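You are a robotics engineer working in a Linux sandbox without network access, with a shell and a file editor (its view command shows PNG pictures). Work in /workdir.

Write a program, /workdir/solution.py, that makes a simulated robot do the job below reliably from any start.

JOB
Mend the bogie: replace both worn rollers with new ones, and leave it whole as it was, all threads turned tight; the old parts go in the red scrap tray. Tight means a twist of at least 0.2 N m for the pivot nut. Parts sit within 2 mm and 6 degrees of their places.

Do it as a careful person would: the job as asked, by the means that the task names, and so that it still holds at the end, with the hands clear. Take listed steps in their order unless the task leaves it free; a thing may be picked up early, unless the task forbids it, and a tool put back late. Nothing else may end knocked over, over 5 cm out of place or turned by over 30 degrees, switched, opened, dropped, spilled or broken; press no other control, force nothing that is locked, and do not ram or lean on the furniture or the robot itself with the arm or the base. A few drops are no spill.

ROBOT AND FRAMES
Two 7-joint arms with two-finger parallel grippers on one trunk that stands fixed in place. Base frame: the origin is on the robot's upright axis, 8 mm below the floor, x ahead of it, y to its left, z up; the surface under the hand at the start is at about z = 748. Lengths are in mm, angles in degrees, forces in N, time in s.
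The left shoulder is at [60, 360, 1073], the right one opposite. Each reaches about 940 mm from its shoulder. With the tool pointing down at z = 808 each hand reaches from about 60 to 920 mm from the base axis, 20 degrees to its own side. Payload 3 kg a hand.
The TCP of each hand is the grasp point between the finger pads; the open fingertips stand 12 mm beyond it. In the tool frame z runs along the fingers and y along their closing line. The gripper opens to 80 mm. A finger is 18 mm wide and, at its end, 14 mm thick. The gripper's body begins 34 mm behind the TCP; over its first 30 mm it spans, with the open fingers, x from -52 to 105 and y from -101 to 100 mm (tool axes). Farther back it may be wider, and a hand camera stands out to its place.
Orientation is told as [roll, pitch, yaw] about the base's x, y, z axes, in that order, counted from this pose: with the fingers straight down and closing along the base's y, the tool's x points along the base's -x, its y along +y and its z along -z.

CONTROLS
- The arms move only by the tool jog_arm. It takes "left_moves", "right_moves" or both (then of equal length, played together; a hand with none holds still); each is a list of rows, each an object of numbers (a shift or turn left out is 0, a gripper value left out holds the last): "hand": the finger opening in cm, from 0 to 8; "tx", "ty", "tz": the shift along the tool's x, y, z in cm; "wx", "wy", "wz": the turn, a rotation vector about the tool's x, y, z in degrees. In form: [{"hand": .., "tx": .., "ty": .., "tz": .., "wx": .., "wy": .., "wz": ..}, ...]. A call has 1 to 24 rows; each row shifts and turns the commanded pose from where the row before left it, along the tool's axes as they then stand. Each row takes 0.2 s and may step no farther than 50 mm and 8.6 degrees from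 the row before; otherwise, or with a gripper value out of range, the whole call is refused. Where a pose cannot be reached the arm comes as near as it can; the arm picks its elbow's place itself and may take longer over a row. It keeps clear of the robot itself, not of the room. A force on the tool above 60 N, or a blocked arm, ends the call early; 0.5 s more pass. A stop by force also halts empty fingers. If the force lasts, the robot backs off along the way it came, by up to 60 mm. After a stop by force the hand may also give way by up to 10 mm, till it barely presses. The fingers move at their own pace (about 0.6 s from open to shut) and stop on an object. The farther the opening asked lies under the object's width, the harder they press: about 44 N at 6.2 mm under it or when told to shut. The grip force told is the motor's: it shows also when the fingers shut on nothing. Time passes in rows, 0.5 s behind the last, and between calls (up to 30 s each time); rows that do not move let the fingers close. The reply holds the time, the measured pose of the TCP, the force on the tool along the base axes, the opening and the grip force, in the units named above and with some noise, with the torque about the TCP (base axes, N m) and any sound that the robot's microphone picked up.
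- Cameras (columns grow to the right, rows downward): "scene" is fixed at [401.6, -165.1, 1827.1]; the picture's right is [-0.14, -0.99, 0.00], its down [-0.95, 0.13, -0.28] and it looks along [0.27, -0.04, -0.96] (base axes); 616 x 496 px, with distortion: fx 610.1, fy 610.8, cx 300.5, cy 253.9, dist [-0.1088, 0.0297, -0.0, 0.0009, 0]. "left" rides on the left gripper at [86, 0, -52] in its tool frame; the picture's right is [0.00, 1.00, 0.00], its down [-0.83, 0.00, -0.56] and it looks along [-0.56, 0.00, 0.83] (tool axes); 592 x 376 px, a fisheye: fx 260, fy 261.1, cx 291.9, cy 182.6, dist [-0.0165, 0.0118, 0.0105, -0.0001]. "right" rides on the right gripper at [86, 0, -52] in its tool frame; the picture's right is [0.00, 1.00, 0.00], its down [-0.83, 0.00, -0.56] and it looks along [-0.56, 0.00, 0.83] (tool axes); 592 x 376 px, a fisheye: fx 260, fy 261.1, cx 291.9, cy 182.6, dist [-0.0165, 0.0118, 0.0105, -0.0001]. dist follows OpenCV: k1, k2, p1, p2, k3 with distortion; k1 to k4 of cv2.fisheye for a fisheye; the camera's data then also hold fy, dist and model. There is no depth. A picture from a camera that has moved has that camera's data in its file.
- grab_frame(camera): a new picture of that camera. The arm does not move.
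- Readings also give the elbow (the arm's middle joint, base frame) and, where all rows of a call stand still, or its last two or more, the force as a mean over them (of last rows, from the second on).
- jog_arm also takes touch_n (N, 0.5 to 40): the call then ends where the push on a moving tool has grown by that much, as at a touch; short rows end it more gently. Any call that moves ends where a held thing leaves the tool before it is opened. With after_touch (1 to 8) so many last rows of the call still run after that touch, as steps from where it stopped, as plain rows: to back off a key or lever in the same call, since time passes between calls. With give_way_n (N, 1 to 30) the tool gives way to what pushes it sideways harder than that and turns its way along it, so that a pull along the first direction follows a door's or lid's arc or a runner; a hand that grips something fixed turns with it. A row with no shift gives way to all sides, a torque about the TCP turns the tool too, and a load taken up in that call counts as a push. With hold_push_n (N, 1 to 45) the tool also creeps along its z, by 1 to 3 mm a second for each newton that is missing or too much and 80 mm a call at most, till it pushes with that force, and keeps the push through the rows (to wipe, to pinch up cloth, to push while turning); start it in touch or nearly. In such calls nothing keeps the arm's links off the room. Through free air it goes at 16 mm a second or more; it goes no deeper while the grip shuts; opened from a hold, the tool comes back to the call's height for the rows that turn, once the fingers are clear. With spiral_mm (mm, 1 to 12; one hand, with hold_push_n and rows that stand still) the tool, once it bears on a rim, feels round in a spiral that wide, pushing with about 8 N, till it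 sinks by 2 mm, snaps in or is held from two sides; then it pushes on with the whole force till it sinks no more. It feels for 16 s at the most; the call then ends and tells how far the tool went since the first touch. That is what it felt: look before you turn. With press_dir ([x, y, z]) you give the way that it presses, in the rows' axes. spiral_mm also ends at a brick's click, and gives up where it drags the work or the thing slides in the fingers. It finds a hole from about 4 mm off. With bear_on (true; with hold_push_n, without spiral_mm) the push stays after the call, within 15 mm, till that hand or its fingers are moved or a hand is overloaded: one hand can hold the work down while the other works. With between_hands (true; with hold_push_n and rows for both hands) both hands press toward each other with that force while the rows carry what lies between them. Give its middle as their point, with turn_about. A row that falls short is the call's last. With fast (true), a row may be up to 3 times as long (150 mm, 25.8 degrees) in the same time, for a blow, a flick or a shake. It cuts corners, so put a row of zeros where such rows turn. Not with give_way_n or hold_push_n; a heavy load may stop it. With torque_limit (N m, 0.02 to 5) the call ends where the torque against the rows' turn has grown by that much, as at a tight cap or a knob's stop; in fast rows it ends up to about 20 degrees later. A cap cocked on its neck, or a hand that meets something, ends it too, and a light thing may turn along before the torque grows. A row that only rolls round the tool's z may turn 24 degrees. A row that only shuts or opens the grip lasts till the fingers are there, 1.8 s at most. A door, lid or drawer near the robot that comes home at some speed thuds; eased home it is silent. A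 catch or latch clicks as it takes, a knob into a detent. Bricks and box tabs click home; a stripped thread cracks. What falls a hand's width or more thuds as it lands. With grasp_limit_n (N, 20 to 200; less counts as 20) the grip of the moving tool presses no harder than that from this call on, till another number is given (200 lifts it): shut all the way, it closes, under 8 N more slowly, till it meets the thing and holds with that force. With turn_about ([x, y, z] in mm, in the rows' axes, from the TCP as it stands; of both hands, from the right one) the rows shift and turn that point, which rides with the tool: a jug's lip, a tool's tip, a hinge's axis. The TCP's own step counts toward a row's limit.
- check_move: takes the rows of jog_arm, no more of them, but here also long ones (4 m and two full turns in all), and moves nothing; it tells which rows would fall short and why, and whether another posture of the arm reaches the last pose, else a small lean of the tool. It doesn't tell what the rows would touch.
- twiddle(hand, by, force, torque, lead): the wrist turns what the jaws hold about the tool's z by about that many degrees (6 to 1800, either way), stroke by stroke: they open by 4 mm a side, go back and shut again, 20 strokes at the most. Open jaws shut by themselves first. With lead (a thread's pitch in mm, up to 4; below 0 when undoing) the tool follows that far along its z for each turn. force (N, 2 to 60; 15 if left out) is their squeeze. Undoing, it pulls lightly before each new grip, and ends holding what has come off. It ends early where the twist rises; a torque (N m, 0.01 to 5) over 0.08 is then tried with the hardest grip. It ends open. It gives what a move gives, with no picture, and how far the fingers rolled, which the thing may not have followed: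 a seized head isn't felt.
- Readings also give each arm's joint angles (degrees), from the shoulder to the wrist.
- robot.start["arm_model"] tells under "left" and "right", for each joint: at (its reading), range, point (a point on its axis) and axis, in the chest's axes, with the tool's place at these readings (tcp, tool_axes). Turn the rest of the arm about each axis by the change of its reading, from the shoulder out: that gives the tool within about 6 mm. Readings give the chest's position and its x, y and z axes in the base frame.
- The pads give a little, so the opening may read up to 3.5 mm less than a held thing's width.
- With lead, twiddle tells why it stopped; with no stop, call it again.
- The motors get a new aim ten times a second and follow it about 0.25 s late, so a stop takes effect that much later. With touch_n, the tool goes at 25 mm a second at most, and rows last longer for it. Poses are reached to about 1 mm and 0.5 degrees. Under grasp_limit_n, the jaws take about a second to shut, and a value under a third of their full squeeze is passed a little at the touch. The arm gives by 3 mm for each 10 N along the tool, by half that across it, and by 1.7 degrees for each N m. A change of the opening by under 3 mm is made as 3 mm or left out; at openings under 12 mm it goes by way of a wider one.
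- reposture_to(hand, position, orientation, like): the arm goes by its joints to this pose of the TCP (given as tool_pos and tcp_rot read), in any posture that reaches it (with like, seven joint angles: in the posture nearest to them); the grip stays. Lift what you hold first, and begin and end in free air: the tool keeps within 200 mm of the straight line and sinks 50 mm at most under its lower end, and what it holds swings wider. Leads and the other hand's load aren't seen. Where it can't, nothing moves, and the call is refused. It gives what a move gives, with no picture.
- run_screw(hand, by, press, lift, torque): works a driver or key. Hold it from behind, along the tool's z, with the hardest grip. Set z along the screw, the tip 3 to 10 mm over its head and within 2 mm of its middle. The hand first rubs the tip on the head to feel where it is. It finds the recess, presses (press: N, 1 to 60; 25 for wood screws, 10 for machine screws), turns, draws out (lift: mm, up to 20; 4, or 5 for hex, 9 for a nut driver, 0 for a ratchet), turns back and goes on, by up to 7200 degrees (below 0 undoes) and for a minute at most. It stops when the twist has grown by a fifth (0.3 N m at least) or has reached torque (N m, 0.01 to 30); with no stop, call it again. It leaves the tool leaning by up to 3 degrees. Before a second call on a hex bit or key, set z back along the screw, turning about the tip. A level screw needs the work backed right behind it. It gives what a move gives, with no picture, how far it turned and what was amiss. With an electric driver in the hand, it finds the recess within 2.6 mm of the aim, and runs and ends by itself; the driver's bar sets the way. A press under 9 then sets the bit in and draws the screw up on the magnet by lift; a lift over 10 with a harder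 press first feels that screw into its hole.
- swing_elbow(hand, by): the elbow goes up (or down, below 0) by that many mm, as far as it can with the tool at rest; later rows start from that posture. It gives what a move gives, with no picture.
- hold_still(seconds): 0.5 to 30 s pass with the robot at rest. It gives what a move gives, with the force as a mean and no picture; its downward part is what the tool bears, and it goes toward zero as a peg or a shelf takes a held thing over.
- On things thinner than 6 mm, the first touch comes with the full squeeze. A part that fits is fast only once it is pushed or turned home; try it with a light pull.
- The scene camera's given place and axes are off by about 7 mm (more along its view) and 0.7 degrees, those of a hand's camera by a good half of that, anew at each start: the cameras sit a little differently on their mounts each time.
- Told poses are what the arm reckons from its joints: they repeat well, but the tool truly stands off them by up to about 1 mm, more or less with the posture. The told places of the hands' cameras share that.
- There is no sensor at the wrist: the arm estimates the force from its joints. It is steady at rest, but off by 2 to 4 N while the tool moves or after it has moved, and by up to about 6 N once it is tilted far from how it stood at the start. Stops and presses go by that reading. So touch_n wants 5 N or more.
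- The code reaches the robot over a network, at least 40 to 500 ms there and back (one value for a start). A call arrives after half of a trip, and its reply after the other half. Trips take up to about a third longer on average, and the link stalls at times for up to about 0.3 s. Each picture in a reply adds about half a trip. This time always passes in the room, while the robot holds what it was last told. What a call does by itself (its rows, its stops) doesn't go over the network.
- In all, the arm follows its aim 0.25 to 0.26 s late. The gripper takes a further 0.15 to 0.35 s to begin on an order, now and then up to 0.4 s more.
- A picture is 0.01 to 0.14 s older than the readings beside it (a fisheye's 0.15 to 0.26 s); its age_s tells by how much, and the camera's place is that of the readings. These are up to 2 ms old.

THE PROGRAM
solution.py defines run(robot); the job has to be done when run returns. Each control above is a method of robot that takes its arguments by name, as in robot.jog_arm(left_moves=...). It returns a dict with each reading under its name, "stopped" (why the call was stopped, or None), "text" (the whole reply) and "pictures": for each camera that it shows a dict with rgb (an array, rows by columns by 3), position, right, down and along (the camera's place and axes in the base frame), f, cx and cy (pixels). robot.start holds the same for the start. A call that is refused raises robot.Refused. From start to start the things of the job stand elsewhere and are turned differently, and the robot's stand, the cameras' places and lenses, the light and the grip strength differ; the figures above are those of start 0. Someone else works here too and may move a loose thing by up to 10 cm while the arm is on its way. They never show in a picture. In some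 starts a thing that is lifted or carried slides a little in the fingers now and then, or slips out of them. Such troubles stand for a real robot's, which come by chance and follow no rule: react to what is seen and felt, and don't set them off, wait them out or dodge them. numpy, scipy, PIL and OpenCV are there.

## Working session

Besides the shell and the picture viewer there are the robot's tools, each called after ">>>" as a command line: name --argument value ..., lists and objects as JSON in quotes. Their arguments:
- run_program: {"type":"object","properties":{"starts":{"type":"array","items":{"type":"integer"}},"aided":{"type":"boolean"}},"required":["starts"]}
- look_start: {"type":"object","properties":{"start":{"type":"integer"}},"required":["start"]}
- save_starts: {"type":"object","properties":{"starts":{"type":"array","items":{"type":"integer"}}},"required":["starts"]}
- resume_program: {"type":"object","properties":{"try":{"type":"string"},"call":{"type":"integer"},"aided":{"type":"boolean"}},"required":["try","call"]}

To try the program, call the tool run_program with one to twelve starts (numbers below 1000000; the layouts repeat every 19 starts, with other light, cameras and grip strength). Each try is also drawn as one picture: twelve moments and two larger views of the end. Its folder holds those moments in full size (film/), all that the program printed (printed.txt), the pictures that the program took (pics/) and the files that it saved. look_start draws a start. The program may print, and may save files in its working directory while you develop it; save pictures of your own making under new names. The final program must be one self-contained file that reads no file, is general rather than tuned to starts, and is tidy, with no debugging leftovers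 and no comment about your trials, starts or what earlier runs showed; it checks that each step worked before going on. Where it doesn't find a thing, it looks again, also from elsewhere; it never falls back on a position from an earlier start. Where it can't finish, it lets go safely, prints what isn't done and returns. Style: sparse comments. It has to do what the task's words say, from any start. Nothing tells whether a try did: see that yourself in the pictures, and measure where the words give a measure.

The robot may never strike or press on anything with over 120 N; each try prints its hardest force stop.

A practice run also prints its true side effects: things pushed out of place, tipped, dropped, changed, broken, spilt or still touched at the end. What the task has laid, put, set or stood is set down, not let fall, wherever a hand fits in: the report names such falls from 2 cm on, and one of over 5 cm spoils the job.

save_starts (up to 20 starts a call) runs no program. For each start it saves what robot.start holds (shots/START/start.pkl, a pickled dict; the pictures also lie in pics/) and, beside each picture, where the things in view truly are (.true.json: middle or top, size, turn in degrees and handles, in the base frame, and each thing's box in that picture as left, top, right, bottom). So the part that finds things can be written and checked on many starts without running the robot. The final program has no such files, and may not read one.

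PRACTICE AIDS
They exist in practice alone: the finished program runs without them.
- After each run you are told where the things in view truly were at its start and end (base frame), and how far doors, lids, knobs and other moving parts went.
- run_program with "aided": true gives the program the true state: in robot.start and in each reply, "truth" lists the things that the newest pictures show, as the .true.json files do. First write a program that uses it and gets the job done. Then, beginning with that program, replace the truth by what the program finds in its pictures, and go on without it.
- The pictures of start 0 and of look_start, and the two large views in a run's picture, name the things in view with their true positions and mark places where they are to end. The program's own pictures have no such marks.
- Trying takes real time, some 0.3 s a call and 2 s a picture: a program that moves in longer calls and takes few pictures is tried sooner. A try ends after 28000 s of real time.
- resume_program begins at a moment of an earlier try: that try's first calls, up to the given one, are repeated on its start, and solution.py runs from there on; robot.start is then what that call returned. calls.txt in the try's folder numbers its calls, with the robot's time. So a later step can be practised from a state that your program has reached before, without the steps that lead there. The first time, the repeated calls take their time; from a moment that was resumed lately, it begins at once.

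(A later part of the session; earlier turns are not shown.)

```bash
cd /workdir; cat dev/p3_vision.py
```

```text
def ramp(x, low, high):
    return np.clip((x - low) / (high - low), 0, 1)


class View:
    """A picture with its camera.

    mount is the camera's measured offset from its told place; screens are convex bodies that block the view.
    """

    def __init__(self, picture, mount, screens=()):
        self.lens, self.mount, self.screens = picture, mount, screens
        self.told = np.array(picture["position"], float)
        self.axes = Rotation.from_matrix(np.column_stack([picture[k] for k in ("right", "down", "along")])).as_matrix()
        self.fisheye = picture.get("model") == "fisheye"
        self.rgb = self.balanced(picture["rgb"])
        self.tones = {}
        self.open = self.open_pixels()

    def open_pixels(self):
        v, u = np.indices(self.rgb.shape[:2])
        mask = ((u > 2) & (u < u.max() - 2) & (v > 2) & (v < v.max() - 2)).astype(np.uint8)
        if self.fisheye:
            mask[np.hypot(u - self.lens["cx"], v - self.lens["cy"]) > 0.48 * u.max()] = 0
        for points in self.screens:
            outline = cv2.convexHull(np.rint(self.project(points)).astype(np.int32))
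            cv2.fillConvexPoly(mask, outline, 0)
            cv2.polylines(mask, [outline], True, 0, 8)
        return mask

    @staticmethod
    def balanced(rgb):
        """Scales the colours so that the grey bench reads 100."""
        x = cv2.blur(rgb, (5, 5))[::4, ::4].reshape(-1, 3).astype(float)
        x = x[(x.min(1) > 20) & (x.max(1) < 240)]
        if len(x) < 50:
            return rgb.astype(np.float32)
        chroma = np.log(x[:, [0, 2]] / x[:, [1]])
        grey, cast = x[:, 1] > 0, vec(-0.03, -0.08)
        for radius in (0.3, 0.2, 0.12, 0.08):
            near = np.linalg.norm(chroma - cast, axis=1) < radius
            if near.sum() > 50:
                grey, cast = near, np.median(chroma[near], 0)
        white = np.exp([cast[0], 0, cast[1]]) * np.median(x[grey, 1])
        return (rgb * (100 / white)).astype(np.float32)

    def tone(self, name):
        """How much each pixel looks like the named colour, from 0 to 1."""
        if name not in self.tones:
            r, g, b = cv2.split(cv2.GaussianBlur(self.rgb, (0, 0), 0.7))
            warmth = (r - b) / (r + b + 10)
            hue = (g - b) / np.maximum(r - b, 1)
            light = np.log(r + g + b + 30)

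            def standing_out():
                coarse = np.clip((light - 3.4) * 60, 0, 255).astype(np.uint8)
                return ramp(np.abs(light - 3.4 - cv2.medianBlur(coarse, 81) / 60), 0.03, 0.3)

            def plain():
                smooth = cv2.medianBlur(light, 5)
                even = cv2.morphologyEx(smooth, cv2.MORPH_GRADIENT, np.ones((5, 5))) < 0.2
                tint = cv2.blur(np.dstack([warmth, (2 * g - r - b) / (2 * g + r + b + 20)]), (5, 5))
                return even & (np.abs(tint).max(2) < 0.08) & (np.abs(smooth - np.log(330)) < 0.7)

            makers = {
                "bench": plain,
                "blue": lambda: ramp(-warmth, 0, 0.35),
                "orange": lambda: ramp(warmth, 0.1, 0.65) * ramp(hue, 0.08, 0.24) * ramp(-hue, -0.7, -0.52),
                "brown": lambda: ramp(warmth, 0.05, 0.25) * ramp(hue, 0.12, 0.26) * ramp(-r, -110, -80),
                "red": lambda: ramp(warmth, 0.08, 0.35) * ramp(-hue, -0.4, -0.25),
                "steel": lambda: standing_out() * ramp(-np.abs(warmth), -0.35, -0.2),
                "shade": lambda: np.dstack([2.5 * light, 2.5 * warmth]),
            }
            self.tones[name] = makers[name]().astype(np.float32)
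        return self.tones[name]

    def frame(self, mount=None):
        mount = self.mount if mount is None else mount
        return Pose(self.told + self.axes @ mount[:3], self.axes @ turn(mount[3:]))

    def project(self, points, mount=None):
        eye, axes = self.frame(mount)
        c = (points - eye) @ axes
        k = self.lens["dist"]
        r = np.hypot(c[..., 0], c[..., 1]) + 1e-9
        if self.fisheye:
            a = np.minimum(np.arctan2(r, c[..., 2]), 1.6)
            bent = a * np.polyval([k[3], k[2], k[1], k[0], 1], a * a)
        else:
            a = np.minimum(r / np.maximum(c[..., 2], 1e-6), 1.2)
            bent = a * np.polyval([k[4], k[1], k[0], 1], a * a)
        return np.stack([self.lens["cx"] + self.lens["f"] * bent * c[..., 0] / r,
                         self.lens["cy"] + self.lens["fy"] * bent * c[..., 1] / r], -1)

    def sample(self, image, uv, how=cv2.INTER_LINEAR):
        flat = uv.reshape(-1, uv.shape[-2], 2).astype(np.float32)
        values = cv2.remap(image, flat, None, how, borderMode=cv2.BORDER_REPLICATE)
        return values.reshape(uv.shape[:-1] + image.shape[2:])

    def shows(self, uv):
        return self.sample(self.open, uv, cv2.INTER_NEAREST) > 0


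def spaced(loop, gauge, count):
    """Points spread along a closed line, evenly as measured on gauge, and the points just after them."""
    loop, gauge = np.vstack([loop, loop[:1]]), np.vstack([gauge, gauge[:1]])
    length = np.append(0, np.cumsum(np.linalg.norm(np.diff(gauge, axis=0), axis=1)))
    return [np.column_stack([np.interp((np.arange(count) + shift) * length[-1] / count, length, c) for c in loop.T])
            for shift in (0.5, 0.6)]


def contour(part, pose, view, count=100):
    """Points of the part's visible edges (part frame) and their normals in the picture, out of the material."""
    eye = pose.inverse().place(view.frame().p)
    rays = part.hull - eye
    ahead = -eye / norm(eye)
    flat = (rays @ np.linalg.svd(ahead[None])[2][1:].T) / np.maximum(rays @ ahead, 1)[:, None]
    order = cv2.convexHull((flat * 1000).astype(np.float32), returnPoints=False)[:, 0]
    loops = [(*spaced(part.hull[order], flat[order], count), 1)]
    if abs(eye[2]) > part.height / 2 + 0.25 * norm(eye):
        for rim in part.rims:
            rim = rim + UP * np.sign(eye[2]) * part.height / 2
            loops.append((*spaced(rim, rim, int(count * norm(np.ptp(rim, axis=0)) / (3 * part.width)) + 12), -1))
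    points, normals = [], []
    for here, onward, sign in loops:
        a, b = view.project(pose.place(here)), view.project(pose.place(onward))
        n = (b - a)[:, ::-1] * [1, -1]
        n /= np.linalg.norm(n, axis=1, keepdims=True) + 1e-12
        points.append(here)
        normals.append(n * sign * np.sign(np.sum(n * (a - a.mean(0)))))
    return np.vstack(points), np.vstack(normals)


def find_edges(part, pose, view, span):
    """Seeks the part's edge within span px of each contour point; also counts the points that are in sight."""
    points, normals = contour(part, pose, view)
    uv = view.project(pose.place(points))
    offsets = np.arange(-span - 3, span + 3.01, 0.5)
    line = uv[:, None] + offsets[:, None] * normals[:, None]
    side = normals[:, None, ::-1] * [1, -1]
    shiny = part.tone == "steel"
    image = view.tone("shade" if shiny else part.tone)
    profile = np.mean([view.sample(image, line + k * side) for k in (-1.2, 0, 1.2)], 0)
    s = np.arange(-3, 3.01, 0.5)
    kernel = -s * np.exp(-s * s / 3.5)
    step = cv2.filter2D(profile, -1, kernel[None] / kernel[:6].sum())[:, 6:-6]
    if shiny:
        step = np.linalg.norm(step, axis=2)
        step = step / (0.6 + step)
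    offsets = offsets[6:-6]
    best = np.argmax(step * (1 - 0.4 * (offsets / span) ** 2), 1).clip(1, len(offsets) - 2)
    before, peak, after = (step[np.arange(len(best)), best + k] for k in (-1, 0, 1))
    shift = offsets[best] + 0.5 * np.clip((before - after) / np.minimum(2 * (before - 2 * peak + after), -1e-6), -1, 1)
    shown = view.shows(uv)
    found = shown & (peak > 0.2) & (np.abs(shift) < span - 0.4)
    return points[found], normals[found], (uv + shift[:, None] * normals)[found], shown.sum()


def agreement(part, pose, views):
    """Share of the part's contour that meets an edge in the pictures."""
    hits = total = 0
    for view in views:
        within = 1 + min(part.width, 56) / 80 * view.lens["f"] / norm(view.told - pose.p)
        points, normals, edges, count = find_edges(part, pose, view, within + 2)
        hits += np.sum(np.abs(np.sum((view.project(pose.place(points)) - edges) * normals, 1)) < within)
        total += count
    return hits / max(total, 40)


def fit(part, pose, views, freedom, axes=np.eye(3), spans=(8, 5, 3, 3), calibrate=False):
    """Fits the part's contour to the pictures. freedom: likely shifts (mm) and turns (degrees) about axes.

    With calibrate, the mount of the one camera that took them is measured as well.
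    """
    spread = np.concatenate([np.maximum(freedom, 1e-3), vec(2.5, 2.5, 6, 0.35, 0.35, 0.35)])[:12 if calibrate else 6]
    x = np.concatenate([np.zeros(6), views[0].mount])[:len(spread)]

    def placed(x):
        return Pose(pose.p + axes @ x[:3], turn(axes @ x[3:6]) @ pose.R)

    def misses(x, edges):
        guess, mount = placed(x), x[6:] if calibrate else None
        return np.concatenate([np.sum((view.project(guess.place(points), mount) - seen) * normals, 1)
                               for view, (points, normals, seen, _) in zip(views, edges)])

    for span in spans:
        edges = [find_edges(part, placed(x), view, span) for view in views]
        r = misses(x, edges)
        J = np.column_stack([(misses(x + d, edges) - r) / 0.01 for d in 0.01 * np.eye(len(x))])
        change = np.zeros(len(x))
        for scale in (span / 2, span / 4, span / 6, span / 6):
            weight = 0.5 / (1 + ((r + J @ change) / scale) ** 2)
            change = -np.linalg.solve((J.T * weight) @ J + np.diag(spread ** -2.0),
                                      (J.T * weight) @ r + x / spread ** 2)
        x = x + change
        if calibrate:
            views[0].mount[:] = x[6:]
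            for view in views:
                view.open = view.open_pixels()
    return placed(x)


def contrast(part, pose, views, shifts=np.zeros((1, 3))):
    """How much more of the part's colour lies just inside its outline than just outside, for each shift."""
    total = count = 0
    for view in views:
        points, normals = contour(part._replace(rims=()), pose, view, 48)
        uv = view.project(pose.place(points) + shifts[:, None])
        reach = normals * max(2, min(part.width / 9, 6) * view.lens["f"] / norm(view.told - pose.p))
        inside, outside = (view.sample(view.tone(part.tone), uv + k * reach) for k in (-1, 1))
        shown = view.shows(uv)
        total, count = total + np.sum((inside - outside) * shown, 1), count + shown.sum(1)
    return total / np.maximum(count, 30)


def blobs(part, views, centre, half, z, most=6):
    """Places at the height z where the pictures show much of the part's colour."""
    step = part.width / 8
    xs, ys = (np.arange(c - h, c + h, step) for c, h in zip(centre, half))
    points = np.stack([*np.meshgrid(xs, ys, indexing="ij"), np.full((len(xs), len(ys)), z)], -1)
    total = count = 0
    for view in views:
        uv = view.project(points)
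        total, count = total + view.sample(view.tone(part.tone), uv) * view.shows(uv), count + view.shows(uv)
    mean = (total / np.maximum(count, 1)).astype(np.float32)
    heat = cv2.GaussianBlur(mean, (0, 0), 3) - 0.8 * cv2.GaussianBlur(mean, (0, 0), 9)
    peaks = (heat == cv2.dilate(heat, np.ones((7, 7)))) & (heat > 0.05)
    return points[peaks][np.argsort(-heat[peaks])[:most]]


def search(part, views, ways, centre, half, loose_z=0.0):
    """Poses at which the pictures show the part lying in one of the given ways, the likeliest first."""
    size = 2 * np.linalg.norm(part.hull[:, :2], axis=1).max()
    shifts = lattice((-size / 4, size / 4), (-size / 4, size / 4), (0, 0), step=size / 24)
    found = []
    for seed in blobs(part, views, centre, half, np.median([way.p[2] for way in ways])):
        guesses = [Pose(vec(seed[0], seed[1], way.p[2]), way.R) for way in ways]
        scores = np.array([contrast(part, guess, views, shifts) for guess in guesses])
        options = []
        for k in np.argsort(-scores.max(1))[:3]:
            if scores[k].max() > 0.15:
                guess = Pose(guesses[k].p + shifts[scores[k].argmax()], guesses[k].R)
                pose = fit(part, guess, views, sliding(part, guess, 10, loose_z))
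                options.append((agreement(part, pose, views), contrast(part, pose, views)[0], pose))
        if options:
            found.append(max(options, key=lambda option: option[0] * option[1]))
    return sorted(found, key=lambda option: -option[0] * option[1])


class BenchMap:
    """Tells how far a point is from the bench's edge and from things that are not part of the job."""
    STEP = 5.0
    CORNER = vec(250, -800)

    def __init__(self, views, z, solids, middle):
        xs, ys = (self.CORNER[k] + self.STEP * np.arange(n) for k, n in enumerate((200, 320)))
        points = np.stack([*np.meshgrid(xs, ys, indexing="ij"), np.full((len(xs), len(ys)), z)], -1)
        bare = gaps(points.reshape(-1, 3), solids).min(1).reshape(points.shape[:2]) < 30
        for view in views:
            uv = view.project(points)
            seen = view.shows(uv) & (view.sample(view.tone("bench"), uv) > 0.5)
            patches = ndimage.label(ndimage.binary_opening(seen, np.ones((5, 5))))[0]
            bare |= np.isin(patches, patches[(patches > 0) & (points[..., 0] < middle[0])])
        patches = ndimage.label(ndimage.binary_opening(bare, np.ones((5, 5))))[0]
        bench = patches == patches[self.cell(middle)]
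        holes = ndimage.label(~bench)[0]
        bench |= (np.bincount(holes.ravel()) * self.STEP ** 2 < 2500)[holes]
        self.distance = self.STEP * (ndimage.distance_transform_edt(bench) - ndimage.distance_transform_edt(~bench))

    def cell(self, points):
        index = np.clip(np.rint((points[..., :2] - self.CORNER) / self.STEP).astype(int), 0, [199, 319])
        return index[..., 0], index[..., 1]

    def room(self, points):
        return self.distance[self.cell(points)]
```

```bash
cd /workdir; cat dev/p4_arm.py; cat dev/trace.py
```

```text
STILL = {"tx": 0.0}
LONGEST_STRETCH = 706.0
ROLL_MIDDLE = -45.0
HAND_BAR = [((-20, 20), (y, y + 17), (-50, -33)) for y in range(-102, 102, 17)]
HAND_BODY = np.vstack([
    lattice((-16, 16), (-96, 96), (-33, -33), step=11), lattice((-22, 22), (-102, 102), (-50, -50), step=22),
    lattice((-54, -30), (-17, 17), (-44, -44), step=12), lattice((95, 95), (-15, 15), (-46, -46), step=10),
    lattice((35, 113), (-15, 15), (-64, -64), step=15), circle(55, count=12) + [0, 0, -105]])


def hand_points(opening):
    return np.vstack([HAND_BODY] + [lattice(*box, step=20) for box in finger_boxes(opening)])


class Arm:
    """One arm with its camera. load is the item in the jaws and held its pose in the tool frame."""

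    def __init__(self, robot, hand, readings):
        self.robot, self.hand, self.readings = robot, hand, readings
        self.side = 1 if hand == "left" else -1
        self.shoulder = vec(60, 360 * self.side, 0) + readings["chest position"]
        self.home = Pose(vec(480, 400 * self.side, 1080), aim(0))
        self.mount = np.zeros(6)
        self.load = self.held = None

    def read(self, name):
        return self.readings[f"{self.hand}_{name}"]

    @property
    def pose(self):
        turned = Rotation.from_euler("xyz", self.read("tcp_rot"), degrees=True).as_matrix()
        return Pose(vec(*self.read("tool_pos")), turned @ FINGERS_DOWN)

    @property
    def opening(self):
        return self.read("gripper_width")

    def azimuth(self, point):
        return bearing(point - self.shoulder)

    def wrist(self, tool):
        flange = tool.p - 207 * tool.R[:, 2]
        inward = self.shoulder - flange
        inward -= tool.R[:, 2] * (inward @ tool.R[:, 2])
        return flange + 88 * inward / norm(inward)

    def stretch(self, tool):
        return norm(self.wrist(tool) - self.shoulder)

    def roll(self, tool):
        """How far the last joint stands from the middle of its range."""
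        return wrap(self.side * (yaw_of(tool.R) - self.azimuth(tool.p)) - ROLL_MIDDLE)

    def viewpoint(self, point, height, swing=0):
        """A tool pose that high above the point and aimed at it."""
        for tilt in range(10, 61, 10):
            R = aim(self.azimuth(point) + swing, tilt)
            tool = Pose(point + R[:, 2] * height / R[2, 2], R)
            if self.stretch(tool) < LONGEST_STRETCH - 20:
                break
        return tool

    def call(self, control, **arguments):
        try:
            reply = getattr(self.robot, control)(**arguments)
        except self.robot.Refused as refusal:
            raise Trouble(f"{control} was refused: {refusal}") from refusal
        self.readings.update(reply)
        return reply["stopped"]

    def jog(self, rows, **options):
        """Plays the rows and tells why they stopped, if they did."""
        for k in range(0, len(rows), 24):
            stopped = self.call("jog_arm", **{f"{self.hand}_moves": rows[k:k + 24]}, **options)
            if self.load and self.opening < self.load.part.width - 12:
                raise Trouble(f"the {self.let_slip().part.name} slipped out")
            if stopped:
                return stopped
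        return None

    def let_slip(self):
        item, self.load = self.load, None
        item.pose, item.lost = self.pose @ self.held, True
        return item

    def rows(self, goal, step):
        """A straight way to the goal; it goes round the side that keeps the last joint in range."""
        start = self.pose
        swing = wrap(yaw_of(goal.R) - yaw_of(start.R))
        slew = self.azimuth(goal.p) - self.azimuth(start.p)
        roll = self.read("joint angles")[6] - ROLL_MIDDLE
        swing = min((swing + k for k in (0, -360, 360)), key=lambda s: abs(roll + self.side * (s - slew)))
        bend = rotvec(start.R.T @ spin(-swing) @ goal.R)
        count = int(np.ceil(max(1, norm(goal.p - start.p) / step, np.hypot(norm(bend), swing) / 6.5)))
        rows, R = [], start.R
        for share in np.arange(1, count + 1) / count:
            onward = spin(swing * share) @ start.R @ turn(bend * share)
            values = np.concatenate([R.T @ (goal.p - start.p) / count / 10, rotvec(R.T @ onward)])
            rows.append(dict(zip(("tx", "ty", "tz", "wx", "wy", "wz"), values.tolist())))
            R = onward
        return rows

    def is_at(self, goal, within):
        return norm(self.pose.p - goal.p) < within and norm(rotvec(self.pose.R.T @ goal.R)) < within

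    def move(self, goal, step=40, opening=None, within=3.0):
        for _ in range(3):
            rows = self.rows(goal, min(step, 30) if self.load else step) + [STILL] * (1 + (within < 2))
            if opening is not None:
                rows[0]["hand"] = opening / 10
            stopped = self.jog(rows)
            if stopped:
                raise Trouble(f"the {self.hand} arm was stopped: {stopped}")
            if self.is_at(goal, within):
                return
        if not self.is_at(goal, 3):
            raise Trouble(f"the {self.hand} arm falls short")

    def rise(self, z, step=40):
        if self.pose.p[2] < z - 3:
            self.move(self.pose.at_height(z), step, within=5)

    def creep(self, goal, touch=7):
        """Moves slowly to the goal; tells whether something was touched on the way."""
        return bool(self.jog(self.rows(goal, 4) + [STILL], touch_n=touch))

    def feel_in(self):
        """Presses down and circles till the held part sinks over its pin."""
        self.jog([STILL] * 4, hold_push_n=12, spiral_mm=5, press_dir=(self.pose.R.T @ -UP).tolist())

    def jaws(self, opening):
        self.jog([{"hand": min(opening, 80) / 10}])

    def look(self):
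        picture = self.robot.grab_frame(camera=self.hand)["pictures"][self.hand]
        tool = self.pose
        screens = [tool.place(lattice(*box, step=200)) for box in HAND_BAR + finger_boxes(self.opening)]
        return View(picture, self.mount, screens)




# ---- development tracing (not part of the final program)
import pickle as _pk, traceback as _tb, time as _time
_LOG=[]; _TXT=open('trace.txt','w'); _S={'n':0,'truth':{},'t':0,'views':0}
def _say(*a):
    print(*a,file=_TXT); _TXT.flush()
def _f(v,d=1): return '['+' '.join('%.*f'%(d,x) for x in v)+']'
def _P(p): return '%s y%.1f l%.1f'%(_f(p.p),bearing(p.R[:,0]),lean(p.R))
class _Proxy:
    def __init__(s,r): s.r=r; s.start=r.start; s.Refused=r.Refused
    def __getattr__(s,name):
        def f(**k):
            o=getattr(s.r,name)(**k); _S['n']+=1
            _LOG.append((name,k,{a:b for a,b in o.items() if a not in('scene','left','right')}))
            if name=='grab_frame':
                _S['views']+=1; tr=o.get('truth') or []
                _S['truth']=tr
                _say('%d   pic#%d %s'%(_S['n'],_S['views']-1,k['camera']),'; '.join('%s %s y%.0f t%.0f'%(t['name'],_f(t['centre'],0),t['yaw'],t['tilt']) for t in tr if 'centre' in t and _S.get((t['name'],tuple(t['centre'])))is None))
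                for t in tr:
                    if 'centre' in t: _S[(t['name'],tuple(t['centre']))]=1
            elif 'left_tool_pos' in o:
                h=k.get('hand') or ('left' if 'left_moves' in k else 'right'); _S['t']=o['t']
                _say('%d   %s t%.0f %s %s %s w%.1f F%s q%s %s %s'%(_S['n'],name,o['t'],h[0],_f(o[h+'_tool_pos']),_f(o[h+'_tcp_rot']),o[h+'_gripper_width'],_f(o[h+'_force'],0),_f(o[h+'_joint angles'],0),
                     {a:b for a,b in k.items() if not a.endswith('moves') and a not in('hand','press_dir')} or '',('STOP '+o['stopped'].replace('stopped in row','r').replace(' (right hand)','').replace(' (left hand)','').replace('the force on the tool changed by as much as was asked','touch').split('; the commanded')[0][:150] if o['stopped'] else '')+(' SOUND %s'%[(a,b) for a,b in o.items() if 'sound' in a or 'hear' in a or 'micro' in a] if any('sound' in a or 'hear' in a or 'micro' in a for a in o) else '')+(' rolled %s'%o['fingers rolled'] if 'fingers rolled' in o else '')))
            return o
        return f
def _err(part,pose):
    nm={'scrap tray':'red steel tray'}.get(part.name,part.name); c=[t for t in _S['truth'] if t['name']==nm and 'centre' in t]
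    if not c: return ''
    t=min(c,key=lambda t:norm(pose.p-t['centre']))
    return 'ERR %s dy%.1f tilt%.0f'%(_f(pose.p-t['centre']),wrap(bearing(pose.R[:,0])-t['yaw'],60 if part is NUT else 180) if part.name in('pivot nut','side plate','scrap tray') else 0,t['tilt'])
def _wrap(cls,name,after=None):
    g=getattr(cls,name)
    def f(self,*a,**k):
        if after is None: _say('>>',name,' '.join(x.part.name for x in a if isinstance(x,Item)))
        try: r=g(self,*a,**k)
        except Trouble as e:
            if not getattr(e,'told',0): e.told=1; _say('!! TROUBLE in',name,':',e); _S['tr']=_S.get('tr',0)+1; _S['tr']<9 and print('t%.0f TROUBLE'%_S['t'],name,str(e)[:110])
            raise
        if after: _say('--',name,after(self,r,*a,**k))
        return r
    setattr(cls,name,f)
_ag=agreement
_LAST={}
_look=Arm.look
def _l(self):
    v=_look(self); _LAST['v']=v; return v
Arm.look=_l
for _n in ('survey','transfer','pick','put','find','comb_bench','unscrew','tighten','recover','withdraw'): _wrap(Job,_n)
def _q(part,pose,views): return '%s ag%.2f co%.2f %s'%(_P(pose),_ag(part,pose,views),contrast(part,pose,views)[0],_err(part,pose))
_wrap(Job,'follow',lambda s,r,i,v:'%s %s %s'%(i.part.name,r,_q(i.part,i.pose,[v])))
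_wrap(Job,'recognise',lambda s,r,i,v,*a:'%s %s seated=%s %s'%(i.part.name,r,i.seated,_q(i.part,i.pose,v)))
_wrap(Job,'sits_at',lambda s,r,p,seat,v:'%s %s %s'%(p.name,r,_q(p,fit(p,seat,v,[1,1,3,0,0,3]),v)))
_wrap(Job,'check_grip',lambda s,r,a:'held %s %s | %s'%(_f(a.held.p),_f(rotvec(a.held.R)),_q(a.load.part,a.pose@a.held,[r])))
_wrap(Job,'see_nut',lambda s,r:'gap %.1f %s'%(r,_q(NUT,s.nut.pose,[_LAST['v']])))
_wrap(Job,'nut_holds',lambda s,r:str(r))
_wrap(Job,'measure_bogie',lambda s,r,p:'%s mounts %s %s'%(r and _q(PLATE,s.bogie.raised(104),r[:5]),_f(s.arms[0].mount,2),_f(s.arms[1].mount,2))+(' helper ag %.2f'%_ag(PLATE,s.bogie.raised(104),r[5:]) if r else ''))
_wrap(Job,'best_grip',lambda s,r,i,p:r and '%s %s yaw %.0f tilt %.0f'%(r[0].hand,_f(r[1].p),yaw_of(r[1].R),lean(r[1].R)))
_run=run; _init=Job.__init__
def _i(self,r): _init(self,r); _S['job']=self
Job.__init__=_i
def run(robot):
    try: _run(_Proxy(robot))
    except Exception: _say(_tb.format_exc()); raise
    finally:
        j=_S['job']; _pk.dump(_LOG,open('log.pkl','wb'))
        _pk.dump(dict(mounts={a.hand:a.mount for a in j.arms},bogie=j.bogie and tuple(j.bogie)),open('state.pkl','wb'))
```

```bash
cd /workdir; cat -n dev/p5_job.py | sed -n 1,330p
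```

```text
     1	CRUISE = 200.0
     2	WORK_AREA = (720, 0), (330, 640)
     3	
     4	# Where an item is to go: poses() lists the choices, entry is how far it slides over a pin,
     5	# watch is an item to be looked at first, and toll weighs against a place that is only a stop on the way.
     6	Goal = namedtuple("Goal", "poses reached entry watch toll", defaults=(0, None, 0))
     7	
     8	
     9	class Item:
    10	    """A loose part. seats are its places on the bogie; lost means that pose is only where it was last known."""
    11	
    12	    def __init__(self, part, pose, seats=(), seated=False):
    13	        self.part, self.pose, self.seats, self.seated = part, pose, seats, seated
    14	        self.lost = False
    15	
    16	
    17	def variants(part, pose):
    18	    """The poses that look the same as this one."""
    19	    if part is PLATE:
    20	        return [pose]
    21	    spins = range(0, 360, 60 if part is NUT else 15)
    22	    return [Pose(pose.p, pose.R @ flip @ spin(a)) for flip in (np.eye(3), ON_SIDE @ ON_SIDE) for a in spins]
    23	
    24	
    25	def grips(item):
    26	    """Tool poses at which the jaws can close on the item."""
    27	    part, (p, R) = item.part, item.pose
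    28	    upright = lean(R) < 45
    29	    yaw = bearing(R[:, 0 if upright else 2])
    30	    if part is PLATE:
    31	        return [Pose(p + UP * (FINGERTIP + 1.2 - part.height / 2), aim(yaw + a)) for a in (0, 180)]
    32	    if part is NUT and upright:
    33	        return [Pose(p + UP * (FINGERTIP + 2 - part.height / 2), aim(yaw + a)) for a in range(0, 360, 60)]
    34	    if upright:
    35	        return [Pose(p + UP * 18, aim(a, tilt)) for a in range(-180, 180, 15)
    36	                for tilt in (0, 10, 18, 25, 32, 38, -25, -38, -48)]
    37	    return [Pose(p + UP * 5, aim(yaw + a, tilt)) for a in (0, 180) for tilt in (-55, 0, 18, 35)]
    38	
    39	
    40	def places_of(goals):
    41	    return [(goal, pose) for goal in goals if not (goal.watch and goal.watch.lost) for pose in goal.poses()]
    42	
    43	
    44	def opening_for(part):
    45	    return min(80, part.width + 25)
    46	
    47	
    48	class Job:
    49	    def __init__(self, robot):
    50	        self.robot = robot
    51	        readings = dict(robot.start)
    52	        self.arms = [Arm(robot, hand, readings) for hand in ("left", "right")]
    53	        self.bench = BENCH
    54	        self.items = []
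    55	        self.failed_poses = []
    56	        self.main = self.bogie = self.map = None
    57	        self.nut = self.plate = self.tray = None
    58	        self.worn, self.new = [], []
    59	
    60	    # Getting about
    61	
    62	    @property
    63	    def cruise(self):
    64	        return self.bench + CRUISE
    65	
    66	    def park(self, arm):
    67	        if not arm.is_at(arm.home, 10):
    68	            self.fly(arm, arm.home)
    69	
    70	    def fly(self, arm, goal, opening=None):
    71	        """Up, across above everything, and to the goal's side no lower than cruising height."""
    72	        arm.rise(self.cruise)
    73	        goal = goal.at_height(max(goal.p[2], self.cruise))
    74	        try:
    75	            arm.move(goal, opening=opening)
    76	        except Trouble as trouble:
    77	            if "falls short" not in str(trouble):
    78	                raise
    79	            self.failed_poses.append((arm, goal))
    80	            raise
    81	
    82	    def travel(self, arm, goal, opening=None, within=3.0):
    83	        for other in self.arms:
    84	            if other is not arm:
    85	                self.park(other)
    86	        if apart(arm.pose, goal) > 12 or norm(rotvec(arm.pose.R.T @ goal.R)) > 12:
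    87	            self.fly(arm, goal, opening)
    88	        if not arm.is_at(goal, within / 2):
    89	            arm.move(goal, opening=opening, within=within)
    90	
    91	    def view_of(self, point, arm=None, swing=0, height=None):
    92	        arm = arm or min(self.arms, key=lambda a: norm(a.shoulder - point) + 100 * a.is_at(a.home, 10))
    93	        self.travel(arm, arm.viewpoint(point, height or self.cruise + 10 - point[2], swing), 80)
    94	        return arm.look()
    95	
    96	    def overview(self, attempt):
    97	        """Pictures of the whole bench from both hands; each attempt takes them from elsewhere."""
    98	        x, y, yaw = ((560, 260, -15), (620, 170, 10), (540, 440, -35))[attempt % 3]
    99	        views = []
   100	        for arm in self.arms:
   101	            self.travel(arm, Pose(vec(x, y * arm.side, 1110), aim(yaw * arm.side, 15)), 80)
   102	            views.append(arm.look())
   103	        return views
   104	
   105	    # Finding things
   106	
   107	    def survey(self):
   108	        for attempt in range(3):
   109	            views = self.overview(attempt)
   110	            ways = [way for dz in (-15, -5, 5) for way in rests(PLATE, BENCH + PLATE_TOP - PLATE.height + dz)]
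   111	            for _, score, guess in search(PLATE, views, ways, *WORK_AREA, loose_z=10)[:2]:
   112	                close = self.measure_bogie(guess) if score > 0.35 else None
   113	                if close:
   114	                    return self.take_stock(views + close)
   115	        raise Trouble("the bogie cannot be found")
   116	
   117	    def measure_bogie(self, plate):
   118	        """Places the bogie and both hand cameras from close pictures of the side plate and one touch."""
   119	        self.main, helper = sorted(self.arms, key=lambda arm: norm(arm.shoulder - plate.p))
   120	        aside = [self.view_of(plate.p, helper, swing * helper.side, height) for swing, height in ((0, 150), (-35, 100))]
   121	        views = [self.view_of(plate.p, self.main, 0, 140)]
   122	        plate = fit(PLATE, plate, views, [10, 10, 6, 0, 0, 5], spans=(20, 14, 8, 5, 3))
   123	        if agreement(PLATE, plate, views) < 0.45:
   124	            return None
   125	        plate = Pose(plate.p, spin(wrap(bearing(plate.R[:, 0]) - 90, 180) + 90))
   126	        facing = bearing(plate.R[:, 0]) - 90
   127	        for swing, height in ((-130, 105), (-90, 70), (-35, 70), (30, 70)):
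   128	            self.main.move(Pose(plate.p + UP * height, aim(facing + swing * self.main.side)), within=1.9)
   129	            views.append(self.main.look())
   130	            plate = fit(PLATE, plate, views, [5, 5, 8, 0, 0, 5], spans=(20, 14, 8, 5, 3, 3), calibrate=True)
   131	        if agreement(PLATE, plate, views) < 0.6:
   132	            return None
   133	        self.main.move(Pose(plate.p + UP * 40, aim(facing)), opening=46, within=1.9)
   134	        if not self.main.creep(self.main.pose.raised(-40)):
   135	            raise Trouble("the side plate cannot be felt")
   136	        top = self.main.pose.p[2] - FINGERTIP
   137	        self.main.rise(top + 60)
   138	        if abs(top - plate.p[2] - PLATE.height / 2) > 8:
   139	            raise Trouble("the side plate is not where it is seen")
   140	        plate = plate.at_height(top - PLATE.height / 2)
   141	        plate = fit(PLATE, plate, views, [5, 5, 0, 0, 0, 5], spans=(10, 6, 4, 3, 3), calibrate=True)
   142	        fit(PLATE, plate, aside, [0.3, 0.3, 0.3, 0, 0, 0], spans=(20, 14, 8, 5, 3, 3), calibrate=True)
   143	        self.bench = top - PLATE_TOP
   144	        self.bogie = plate.at_height(self.bench)
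   145	        return views + aside
   146	
   147	    def take_stock(self, views):
   148	        bogie = self.bogie
   149	        plate_seat = bogie.raised(PLATE_TOP - PLATE.height / 2)
   150	        nut_seat = bogie.raised(PLATE_TOP + THREAD_LENGTH + NUT.height / 2)
   151	        pins = [bogie @ Pose(vec(side * PIN_OFFSET, 0, ROLLER_SEAT + NEW.height / 2), np.eye(3)) for side in (-1, 1)]
   152	        self.plate = Item(PLATE, plate_seat, [plate_seat], seated=True)
   153	        self.nut = Item(NUT, nut_seat, [nut_seat], seated=True)
   154	        self.worn = [Item(WORN, pin, [pin], seated=True) for pin in pins]
   155	        self.tray = Item(TRAY, bogie)
   156	        self.new = [Item(NEW, bogie, pins) for _ in pins]
   157	        self.items = [self.plate, self.nut, *self.worn]
   158	        for item in (self.tray, *self.new):
   159	            if not self.recognise(item, views[:2], *WORK_AREA):
   160	                self.comb_bench(item)
   161	            self.items.append(item)
   162	        self.new.sort(key=lambda item: -min(norm(item.pose.p - arm.shoulder) for arm in self.arms))
   163	        self.map = BenchMap(views, self.bench, self.solids(), bogie.p)
   164	
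   165	    def solids(self, *without):
   166	        known = [item for item in self.items if item not in without and not item.lost
   167	                 and all(arm.load is not item for arm in self.arms)]
   168	        return frame_solids(self.bogie) + [s for item in known for s in solids_of(item.part, item.pose)]
   169	
   170	    def in_tray(self, pose, margin=0):
   171	        return bool(np.all(np.abs(self.tray.pose.inverse().place(pose.p)[:2]) < TRAY_HALF - margin))
   172	
   173	    def is_free(self, item, pose):
   174	        """Whether no like part is known to be there."""
   175	        return all(other is item or other.lost or other.part is not item.part or apart(other.pose, pose) > 40
   176	                   for other in self.items)
   177	
   178	    def recognise(self, item, views, centre, half):
   179	        """Seeks the item in a part of the bench, and on its seats."""
   180	        part = item.part
   181	        for seat in item.seats:
   182	            if self.is_free(item, seat) and self.sits_at(part, seat, views):
   183	                item.pose, item.seated, item.lost = seat, True, False
   184	                return True
   185	        for agreed, score, pose in search(part, views, rests(part, self.bench), centre, half):
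   186	            if part is not TRAY and self.tray in self.items and self.in_tray(pose):
   187	                pose = fit(part, pose.raised(TRAY_FLOOR), views, sliding(part, pose, 10))
   188	                agreed = agreement(part, pose, views)
   189	            clear = gaps(pose.p[None], self.solids(item, self.tray)).min() > 0
   190	            if agreed > 0.45 and score > 0.35 and clear and self.is_free(item, pose):
   191	                if pose.R[:, 0] @ item.pose.R[:, 0] < 0 and part is PLATE:
   192	                    pose = Pose(pose.p, spin(180) @ pose.R)
   193	                item.pose, item.seated, item.lost = pose, False, False
   194	                return True
   195	        return False
   196	
   197	    def sits_at(self, part, seat, views):
   198	        pose = fit(part, seat, views, sliding(part, seat, 1, 3))
   199	        return norm(pose.p - seat.p) < 3.5 and agreement(part, pose, views) > 0.5
   200	
   201	    def comb_bench(self, item):
   202	        for attempt in range(3):
   203	            if self.recognise(item, self.overview(attempt), *WORK_AREA):
   204	                return
   205	        raise Trouble(f"the {item.part.name} cannot be found")
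   206	
   207	    def find(self, item):
   208	        """Looks for an item where it was last known, then round about, then all over the bench."""
   209	        item.lost = True
   210	        spot = item.pose.at_height(self.bench).p
   211	        for shift, swing in (((0, 0), 0), ((-60, 110), -30), ((-60, -110), 30)):
   212	            view = self.view_of(spot + vec(*shift, 0), swing=swing)
   213	            if self.recognise(item, [view], spot[:2] + shift, (220, 220)):
   214	                return
   215	        self.comb_bench(item)
   216	
   217	    def follow(self, item, view):
   218	        """Updates the item's pose from a picture; tells whether it still lies about where it was."""
   219	        before = item.pose
   220	        pose = fit(item.part, before, [view], sliding(item.part, before, 6), spans=(12, 8, 5, 3, 3))
   221	        if agreement(item.part, pose, [view]) > (0.55 if item.part is NUT else 0.4):
   222	            item.pose = pose
   223	        elif not self.recognise(item, [view], before.p[:2], (150, 150)):
   224	            item.lost = True
   225	            raise Trouble(f"the {item.part.name} is no longer where it was")
   226	        return apart(before, item.pose) < 10 and norm(rotvec(before.R.T @ item.pose.R)) < 10
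   227	
   228	    # Choosing grips and places
   229	
   230	    def effort(self, arm, tool, hand, solids):
   231	        """How awkward a tool pose is; infinite if it is out of reach or the hand would hit something."""
   232	        stretch = max(arm.stretch(tool), arm.stretch(tool.at_height(self.cruise)))
   233	        if stretch > LONGEST_STRETCH or abs(arm.roll(tool)) > 145 or tool.R[2, 2] > -0.5:
   234	            return np.inf
   235	        points = np.vstack([tool.place(hand), arm.wrist(tool) + circle(50, count=8) - UP * 65])
   236	        above = points[:, 2:] - np.array(solids)[:, -1]
   237	        clearance = np.maximum(gaps(points, solids), 4 * above).min(0)
   238	        if clearance.min() < 3 or points[:, 2].min() < self.bench + 0.5:
   239	            return np.inf
   240	        room = np.min(self.map.room(points) + 0.25 * (points[:, 2] - self.bench))
   241	        failures = sum(a is arm and apart(pose, tool) < 30 and norm(rotvec(pose.R.T @ tool.R)) < 20
   242	                       for a, pose in self.failed_poses)
   243	        return (lean(tool.R) / 12 + max(0, stretch - 660) / 15 + ((arm.roll(tool) - 25) / 90) ** 2
   244	                + np.sum(np.maximum(0, 22 - clearance) ** 2) / 60 + max(0, 20 - room) / 6 + 10 * failures)
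   245	
   246	    def best_place(self, arm, item, held, places):
   247	        """The least effort, with its goal and pose, among (goal, pose) pairs."""
   248	        hand, solids, to_tool = hand_points(opening_for(item.part)), self.solids(item), held.inverse()
   249	        return min(((goal.toll + self.effort(arm, pose @ to_tool, hand, solids), goal, pose) for goal, pose in places),
   250	                   key=lambda option: option[0], default=(np.inf, None, None))
   251	
   252	    def best_grip(self, item, places):
   253	        """The arm and the grip that suit both the place where the item lies and one of the others."""
   254	        hand, solids = hand_points(opening_for(item.part)), self.solids(item)
   255	        options = [(self.effort(arm, grip, hand, solids), arm, grip) for arm in self.arms for grip in grips(item)]
   256	        least, best = np.inf, None
   257	        for effort, arm, grip in sorted(options, key=lambda option: option[0]):
   258	            if effort >= least:
   259	                break
   260	            worthwhile = [(goal, pose) for goal, pose in places if effort + goal.toll < least]
   261	            effort += self.best_place(arm, item, grip.inverse() @ item.pose, worthwhile)[0]
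   262	            if effort < least:
   263	                least, best = effort, (arm, grip)
   264	        return best
   265	
   266	    def free_spots(self, item, count=3):
   267	        """Bare places on the bench near the bogie; a roller's should suit both arms."""
   268	        points = self.bogie.p + lattice((-300, 0), (-300, 300), (0, 0), step=20)
   269	        size = np.hypot(*item.part.hull[:, :2].T).max()
   270	        room = np.minimum(gaps(points, self.solids(item)).min(1), self.map.room(points) - 30) - size
   271	        arms = self.arms if item.part.hull is ROLLER_HULL else [self.main]
   272	        reach = np.max([np.linalg.norm((points - arm.shoulder)[:, :2], axis=1) for arm in arms], 0)
   273	        merit = (np.minimum(room, 70) - 0.15 * np.linalg.norm(points - self.bogie.p, axis=1)
   274	                 - np.maximum(reach - 700, 0) / len(arms) ** 2)
   275	        spots = []
   276	        for k in np.argsort(-merit):
   277	            if room[k] > 5 and len(spots) < count and all(norm(points[k] - spot) > 50 for spot in spots):
   278	                spots.append(points[k])
   279	        return spots
   280	
   281	    def on_bench(self, item, upright=True, toll=0):
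   282	        def poses():
   283	            ways = [Pose(UP * (item.part.height if upright else item.part.width) / 2, spin(yaw) @ R)
   284	                    for yaw in range(0, 360, 30) for R in ([np.eye(3), ON_SIDE @ ON_SIDE] if upright else [ON_SIDE])]
   285	            return [Pose(spot + way.p, way.R) for spot in self.free_spots(item) for way in ways]
   286	
   287	        return Goal(poses, lambda: not item.seated, toll=toll)
   288	
   289	    def into_tray(self, item):
   290	        def poses():
   291	            z = TRAY_FLOOR + (WORN.height - TRAY.height) / 2
   292	            spots = [self.tray.pose @ Pose(vec(x, y, z), np.eye(3)) for x in (-52, 52) for y in (0, -25, 25)]
   293	            others = [other.pose for other in self.items if other is not item and other is not self.tray]
   294	            room = [min(apart(spot, other) for other in others) for spot in spots]
   295	            spots = [spot for spot, r in zip(spots, room) if r >= min(90, max(room))][:6:2]
   296	            return [pose for spot in spots for pose in variants(WORN, spot)]
   297	
   298	        return Goal(poses, lambda: self.in_tray(item.pose, 25), watch=self.tray)
   299	
   300	    def onto_bogie(self, item):
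   301	        def poses():
   302	            return [pose for seat in item.seats if self.is_free(item, seat) for pose in variants(item.part, seat)]
   303	
   304	        top = PLATE_TOP if item.part is NEW else STUD_TOP
   305	        entry = self.bench + top - (item.seats[0].p[2] - item.part.height / 2)
   306	        return Goal(poses, lambda: item.seated, entry)
   307	
   308	    # Moving parts
   309	
   310	    def transfer(self, item, goal):
   311	        """Brings the item to the goal, by way of the bench if one grip does not suit both places."""
   312	        troubles, toll = [], 8
   313	        for _ in range(12):
   314	            goals = [goal, self.on_bench(item, True, toll), self.on_bench(item, False, toll + 30)]
   315	            try:
   316	                arm = next((arm for arm in self.arms if arm.load is item), None)
   317	                if item.lost:
   318	                    self.find(item)
   319	                if goal.watch and goal.watch.lost and not arm:
   320	                    self.find(goal.watch)
   321	                if not arm and goal.reached():
   322	                    return
   323	                arm = arm or self.pick(item, goals)
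   324	                if arm:
   325	                    self.put(arm, goals)
   326	                    toll += 15
   327	            except Trouble as trouble:
   328	                troubles.append(str(trouble))
   329	                self.recover()
   330	                if troubles.count(str(trouble)) > 3:
```

```bash
cd /workdir; cat -n dev/p5_job.py | sed -n 330,700p
```

```text
   330	                if troubles.count(str(trouble)) > 3:
   331	                    break
   332	        raise Trouble(f"the {item.part.name} could not be brought to its place ({'; '.join(set(troubles))})")
   333	
   334	    def recover(self):
   335	        for arm in self.arms:
   336	            if not arm.load:
   337	                arm.jaws(max(arm.opening, 50))
   338	            arm.rise(self.cruise, 20)
   339	
   340	    def pick(self, item, goals):
   341	        """Takes the item and returns the arm, or None if it has been moved meanwhile."""
   342	        if item is self.nut and item.seated:
   343	            return self.unscrew()
   344	        plan = self.best_grip(item, places_of(goals))
   345	        if not plan:
   346	            item.lost = not item.seated
   347	            raise Trouble(f"no hand can get at the {item.part.name}")
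   348	        arm, grip = plan
   349	        part, held = item.part, grip.inverse() @ item.pose
   350	        opening = opening_for(part)
   351	        if not item.seated:
   352	            back = (self.cruise - grip.p[2]) / grip.R[2, 2] * (lean(grip.R) < 40)
   353	            self.travel(arm, Pose(grip.p + grip.R[:, 2] * back, grip.R).at_height(self.cruise), opening)
   354	            if not self.follow(item, arm.look()):
   355	                return None
   356	        self.travel(arm, (item.pose @ held.inverse()).raised(55), opening, within=1.9)
   357	        if not item.seated and not self.follow(item, arm.look()):
   358	            return None
   359	        grip = item.pose @ held.inverse()
   360	        arm.move(grip.raised(42), within=1.5)
   361	        if arm.creep(grip) and arm.pose.p[2] > grip.p[2] + 2.5:
   362	            self.failed_poses.append((arm, grip))
   363	            raise Trouble(f"the fingers touched something on the way to the {part.name}")
   364	        if not item.seated and not self.follow(item, arm.look()):
   365	            return None
   366	        arm.jaws(0)
   367	        if not -4 < arm.opening - part.width < 5:
   368	            arm.jaws(opening)
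   369	            item.lost = True
   370	            raise Trouble(f"the jaws did not close on the {part.name}")
   371	        self.lift(arm, item)
   372	        return arm
   373	
   374	    def lift(self, arm, item):
   375	        held = arm.pose.inverse() @ item.pose
   376	        arm.load, arm.held = item, Pose(held.p * [1, 0, 1], held.R)
   377	        clear = self.bench + STUD_TOP + 15 - (item.pose.p[2] - item.part.height / 2) if item.seated else 20
   378	        item.seated = False
   379	        arm.rise(min(arm.pose.p[2] + clear, self.cruise), 10)
   380	        arm.rise(self.cruise)
   381	
   382	    def check_grip(self, arm):
   383	        """Measures how the load sits in the jaws now; returns the picture."""
   384	        part, tool, view = arm.load.part, arm.pose, arm.look()
   385	        slides = [(0, z, 0) for z in range(-part.height // 10, part.height // 2 + 1, 2 + part.height // 15)]
   386	        if part is NUT:
   387	            freedom = [0.3, 0.4, 4, 0.5, 1, 0]
   388	        else:
   389	            freedom = [4, 0.4, 4, 0.5, 6, 3 if part is PLATE else 0]
   390	            slides += [(x, z, 0) for x in (-7, 7) for z in (0, 7)] + [(0, 0, 12), (0, 0, -12)]
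   391	        starts = [tool @ Pose(vec(x, 0, z), turn([0, pitch, 0])) @ arm.held for x, z, pitch in [(0, 0, 0)] + slides]
   392	        fits = [fit(part, start, [view], freedom, tool.R, spans=(14, 10, 6, 4, 3)) for start in starts]
   393	        scores = [agreement(part, pose, [view]) for pose in fits]
   394	        scores[0] += 0.05
   395	        if max(scores) > 0.4:
   396	            arm.held = tool.inverse() @ fits[int(np.argmax(scores))]
   397	        return view
   398	
   399	    def put(self, arm, goals):
   400	        item = arm.load
   401	        effort, goal, pose = self.best_place(arm, item, arm.held, places_of(goals))
   402	        if effort == np.inf:
   403	            raise Trouble(f"there is no place for the {item.part.name}")
   404	        self.travel(arm, (pose @ arm.held.inverse()).at_height(self.cruise))
   405	        view = self.check_grip(arm)
   406	        if goal.watch:
   407	            view.screens.append((arm.pose @ arm.held).place(item.part.hull))
   408	            view.open = view.open_pixels()
   409	            if not self.follow(goal.watch, view):
   410	                return
   411	        lookout = goal.entry + (45 if goal.watch else 28)
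   412	        arm.move((pose @ arm.held.inverse()).raised(lookout), within=1.9)
   413	        self.check_grip(arm)
   414	        tool = pose @ arm.held.inverse()
   415	        if not arm.is_at(tool.raised(lookout), 1.0):
   416	            arm.move(tool.raised(lookout), within=1.0)
   417	        touched = arm.creep(tool.raised(-8))
   418	        if goal.entry and arm.pose.p[2] > tool.p[2] + 1.5:
   419	            arm.feel_in()
   420	        slack = 3 if goal.entry else 6
   421	        if abs(arm.pose.p[2] - tool.p[2]) > slack:
   422	            self.check_grip(arm)
   423	        if not touched or abs((arm.pose @ arm.held).p[2] - pose.p[2]) > slack:
   424	            self.failed_poses.append((arm, tool))
   425	            raise Trouble(f"the {item.part.name} did not come to rest where it should")
   426	        item.pose = pose if goal.entry else Pose((arm.pose @ arm.held).p, pose.R).at_height(pose.p[2])
   427	        item.seated, arm.load = bool(goal.entry), None
   428	        arm.jaws(opening_for(item.part))
   429	        arm.rise(arm.pose.p[2] + 25, 8)
   430	        arm.rise(arm.pose.p[2] + 40)
   431	        view = arm.look()
   432	        if not item.seated:
   433	            self.follow(item, view)
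   434	        elif item is not self.nut and not self.sits_at(item.part, pose, [view]):
   435	            item.lost = True
   436	
   437	    # The nut
   438	
   439	    def see_nut(self):
   440	        """Looks at the nut on the stud and returns its gap above the side plate."""
   441	        arm, stud = self.main, self.bogie.raised(PLATE_TOP + NUT.height / 2)
   442	        for swing in (-90, -30, -130):
   443	            facing = bearing(stud.R[:, 0]) - 90
   444	            self.travel(arm, Pose(stud.p + UP * 58, aim(facing + swing * arm.side)), 50, within=1.9)
   445	            views = [arm.look()]
   446	            fits = [fit(NUT, Pose(stud.p + UP * gap, spin(yaw)), views, [0.3, 0.3, 3, 0, 0, 10], spans=(4, 3, 3))
   447	                    for gap in range(0, 16, 3) for yaw in range(0, 60, 12)]
   448	            pose = max(fits, key=lambda pose: agreement(NUT, pose, views))
   449	            pose = fit(NUT, pose, views, [0.3, 0.3, 3, 0, 0, 10], spans=(3, 3, 3, 3))
   450	            if agreement(NUT, pose, views) > 0.62:
   451	                self.nut.pose = stud.at_height(max(pose.p[2], stud.p[2]))._replace(R=pose.R)
   452	                return pose.p[2] - stud.p[2]
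   453	        self.nut.lost = True
   454	        raise Trouble("the nut is not seen on the stud")
   455	
   456	    def straddle_nut(self, above=1.0):
   457	        """Sets the open jaws round the flats of the nut on the stud."""
   458	        arm = self.main
   459	        grip = min(grips(self.nut), key=lambda grip: abs(arm.roll(grip))).raised(above)
   460	        arm.move(grip.raised(25), opening=44, within=1.5)
   461	        arm.creep(grip)
   462	        if not arm.is_at(grip, 3):
   463	            raise Trouble("the fingers do not get round the nut")
   464	        if apart(arm.pose, grip) > 0.6:
   465	            arm.move(grip, within=0.8)
   466	
   467	    def draw_nut(self):
   468	        """Pulls lightly at the straddled nut and lifts it away if it is off its thread."""
   469	        arm, start = self.main, self.main.pose
   470	        arm.jaws(0)
   471	        if not 21 < arm.opening < 30 or arm.creep(start.raised(8), touch=10):
   472	            arm.move(start, opening=44)
   473	            return False
   474	        self.nut.pose = Pose(arm.pose.p - UP * 8, spin(yaw_of(arm.pose.R) + 30 * (arm.opening > 26.5)))
   475	        self.lift(arm, self.nut)
   476	        return True
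   477	
   478	    def unscrew(self):
   479	        arm = self.main
   480	        for _ in range(6):
   481	            gap = self.see_nut()
   482	            self.straddle_nut()
   483	            if gap > THREAD_LENGTH - 1.5 and self.draw_nut():
   484	                return arm
   485	            stopped = arm.call("twiddle", hand=arm.hand, by=-1800, force=45, lead=-2) or ""
   486	            if "come off" in stopped and self.draw_nut():
   487	                return arm
   488	            if "too hard" in stopped and gap > THREAD_LENGTH / 2:
   489	                arm.call("twiddle", hand=arm.hand, by=180, force=25, lead=2, torque=0.3)
   490	            arm.jaws(44)
   491	            arm.rise(arm.pose.p[2] + 30)
   492	        raise Trouble("the nut does not come off")
   493	
   494	    def nut_holds(self):
   495	        """Turns the nut with the hardest grip; a tight one stays, and its corners spread the jaws."""
   496	        arm = self.main
   497	        self.straddle_nut(0)
   498	        arm.jaws(0)
   499	        on_flats = arm.opening
   500	        arm.jog([{"wz": 2.0}] * 10 + [STILL] * 2)
   501	        spread = arm.opening - on_flats
   502	        arm.jaws(44)
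   503	        arm.rise(arm.pose.p[2] + 30)
   504	        return spread > 1.2
   505	
   506	    def tighten(self):
   507	        arm = self.main
   508	        for _ in range(10):
   509	            try:
   510	                self.transfer(self.nut, self.onto_bogie(self.nut))
   511	                gap = self.see_nut()
   512	                if gap < 1.5 and self.nut_holds():
   513	                    return
   514	                if gap < 1.5:
   515	                    self.see_nut()
   516	                self.straddle_nut(2.5 if gap < 7 else 1.0)
   517	                arm.call("twiddle", hand=arm.hand, by=1800, force=25, lead=2, torque=0.4)
   518	                arm.jaws(44)
   519	                arm.rise(arm.pose.p[2] + 30)
   520	            except Trouble:
   521	                self.recover()
   522	        raise Trouble("the nut does not get tight")
   523	
   524	    # The job
   525	
   526	    def steps(self):
   527	        def each(items, goal):
   528	            for item in items():
   529	                self.transfer(item, goal(item))
   530	
   531	        return [
   532	            ("find the bogie and the parts", self.survey),
   533	            ("take off the nut and the side plate", lambda: each(lambda: (self.nut, self.plate), self.on_bench)),
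   534	            ("put the worn rollers in the tray", lambda: each(lambda: self.worn, self.into_tray)),
   535	            ("fit the new rollers and the side plate", lambda: each(lambda: (*self.new, self.plate), self.onto_bogie)),
   536	            ("fit the nut and turn it tight", self.tighten),
   537	        ]
   538	
   539	    def withdraw(self):
   540	        for arm in self.arms:
   541	            try:
   542	                if arm.load:
   543	                    self.put(arm, [self.on_bench(arm.load), self.on_bench(arm.load, False, 30)])
   544	                self.park(arm)
   545	            except Trouble as trouble:
   546	                print(f"The {arm.hand} arm could not withdraw: {trouble}")
   547	
   548	
   549	def run(robot):
   550	    job = Job(robot)
   551	    steps = job.steps()
   552	    try:
   553	        while steps:
   554	            steps[0][1]()
   555	            steps.pop(0)
   556	        print("The bogie is mended.")
   557	    except Trouble as trouble:
   558	        print(f"Stopped because {trouble}. Not done: {'; '.join(name for name, _ in steps)}.")
   559	    job.withdraw()
```

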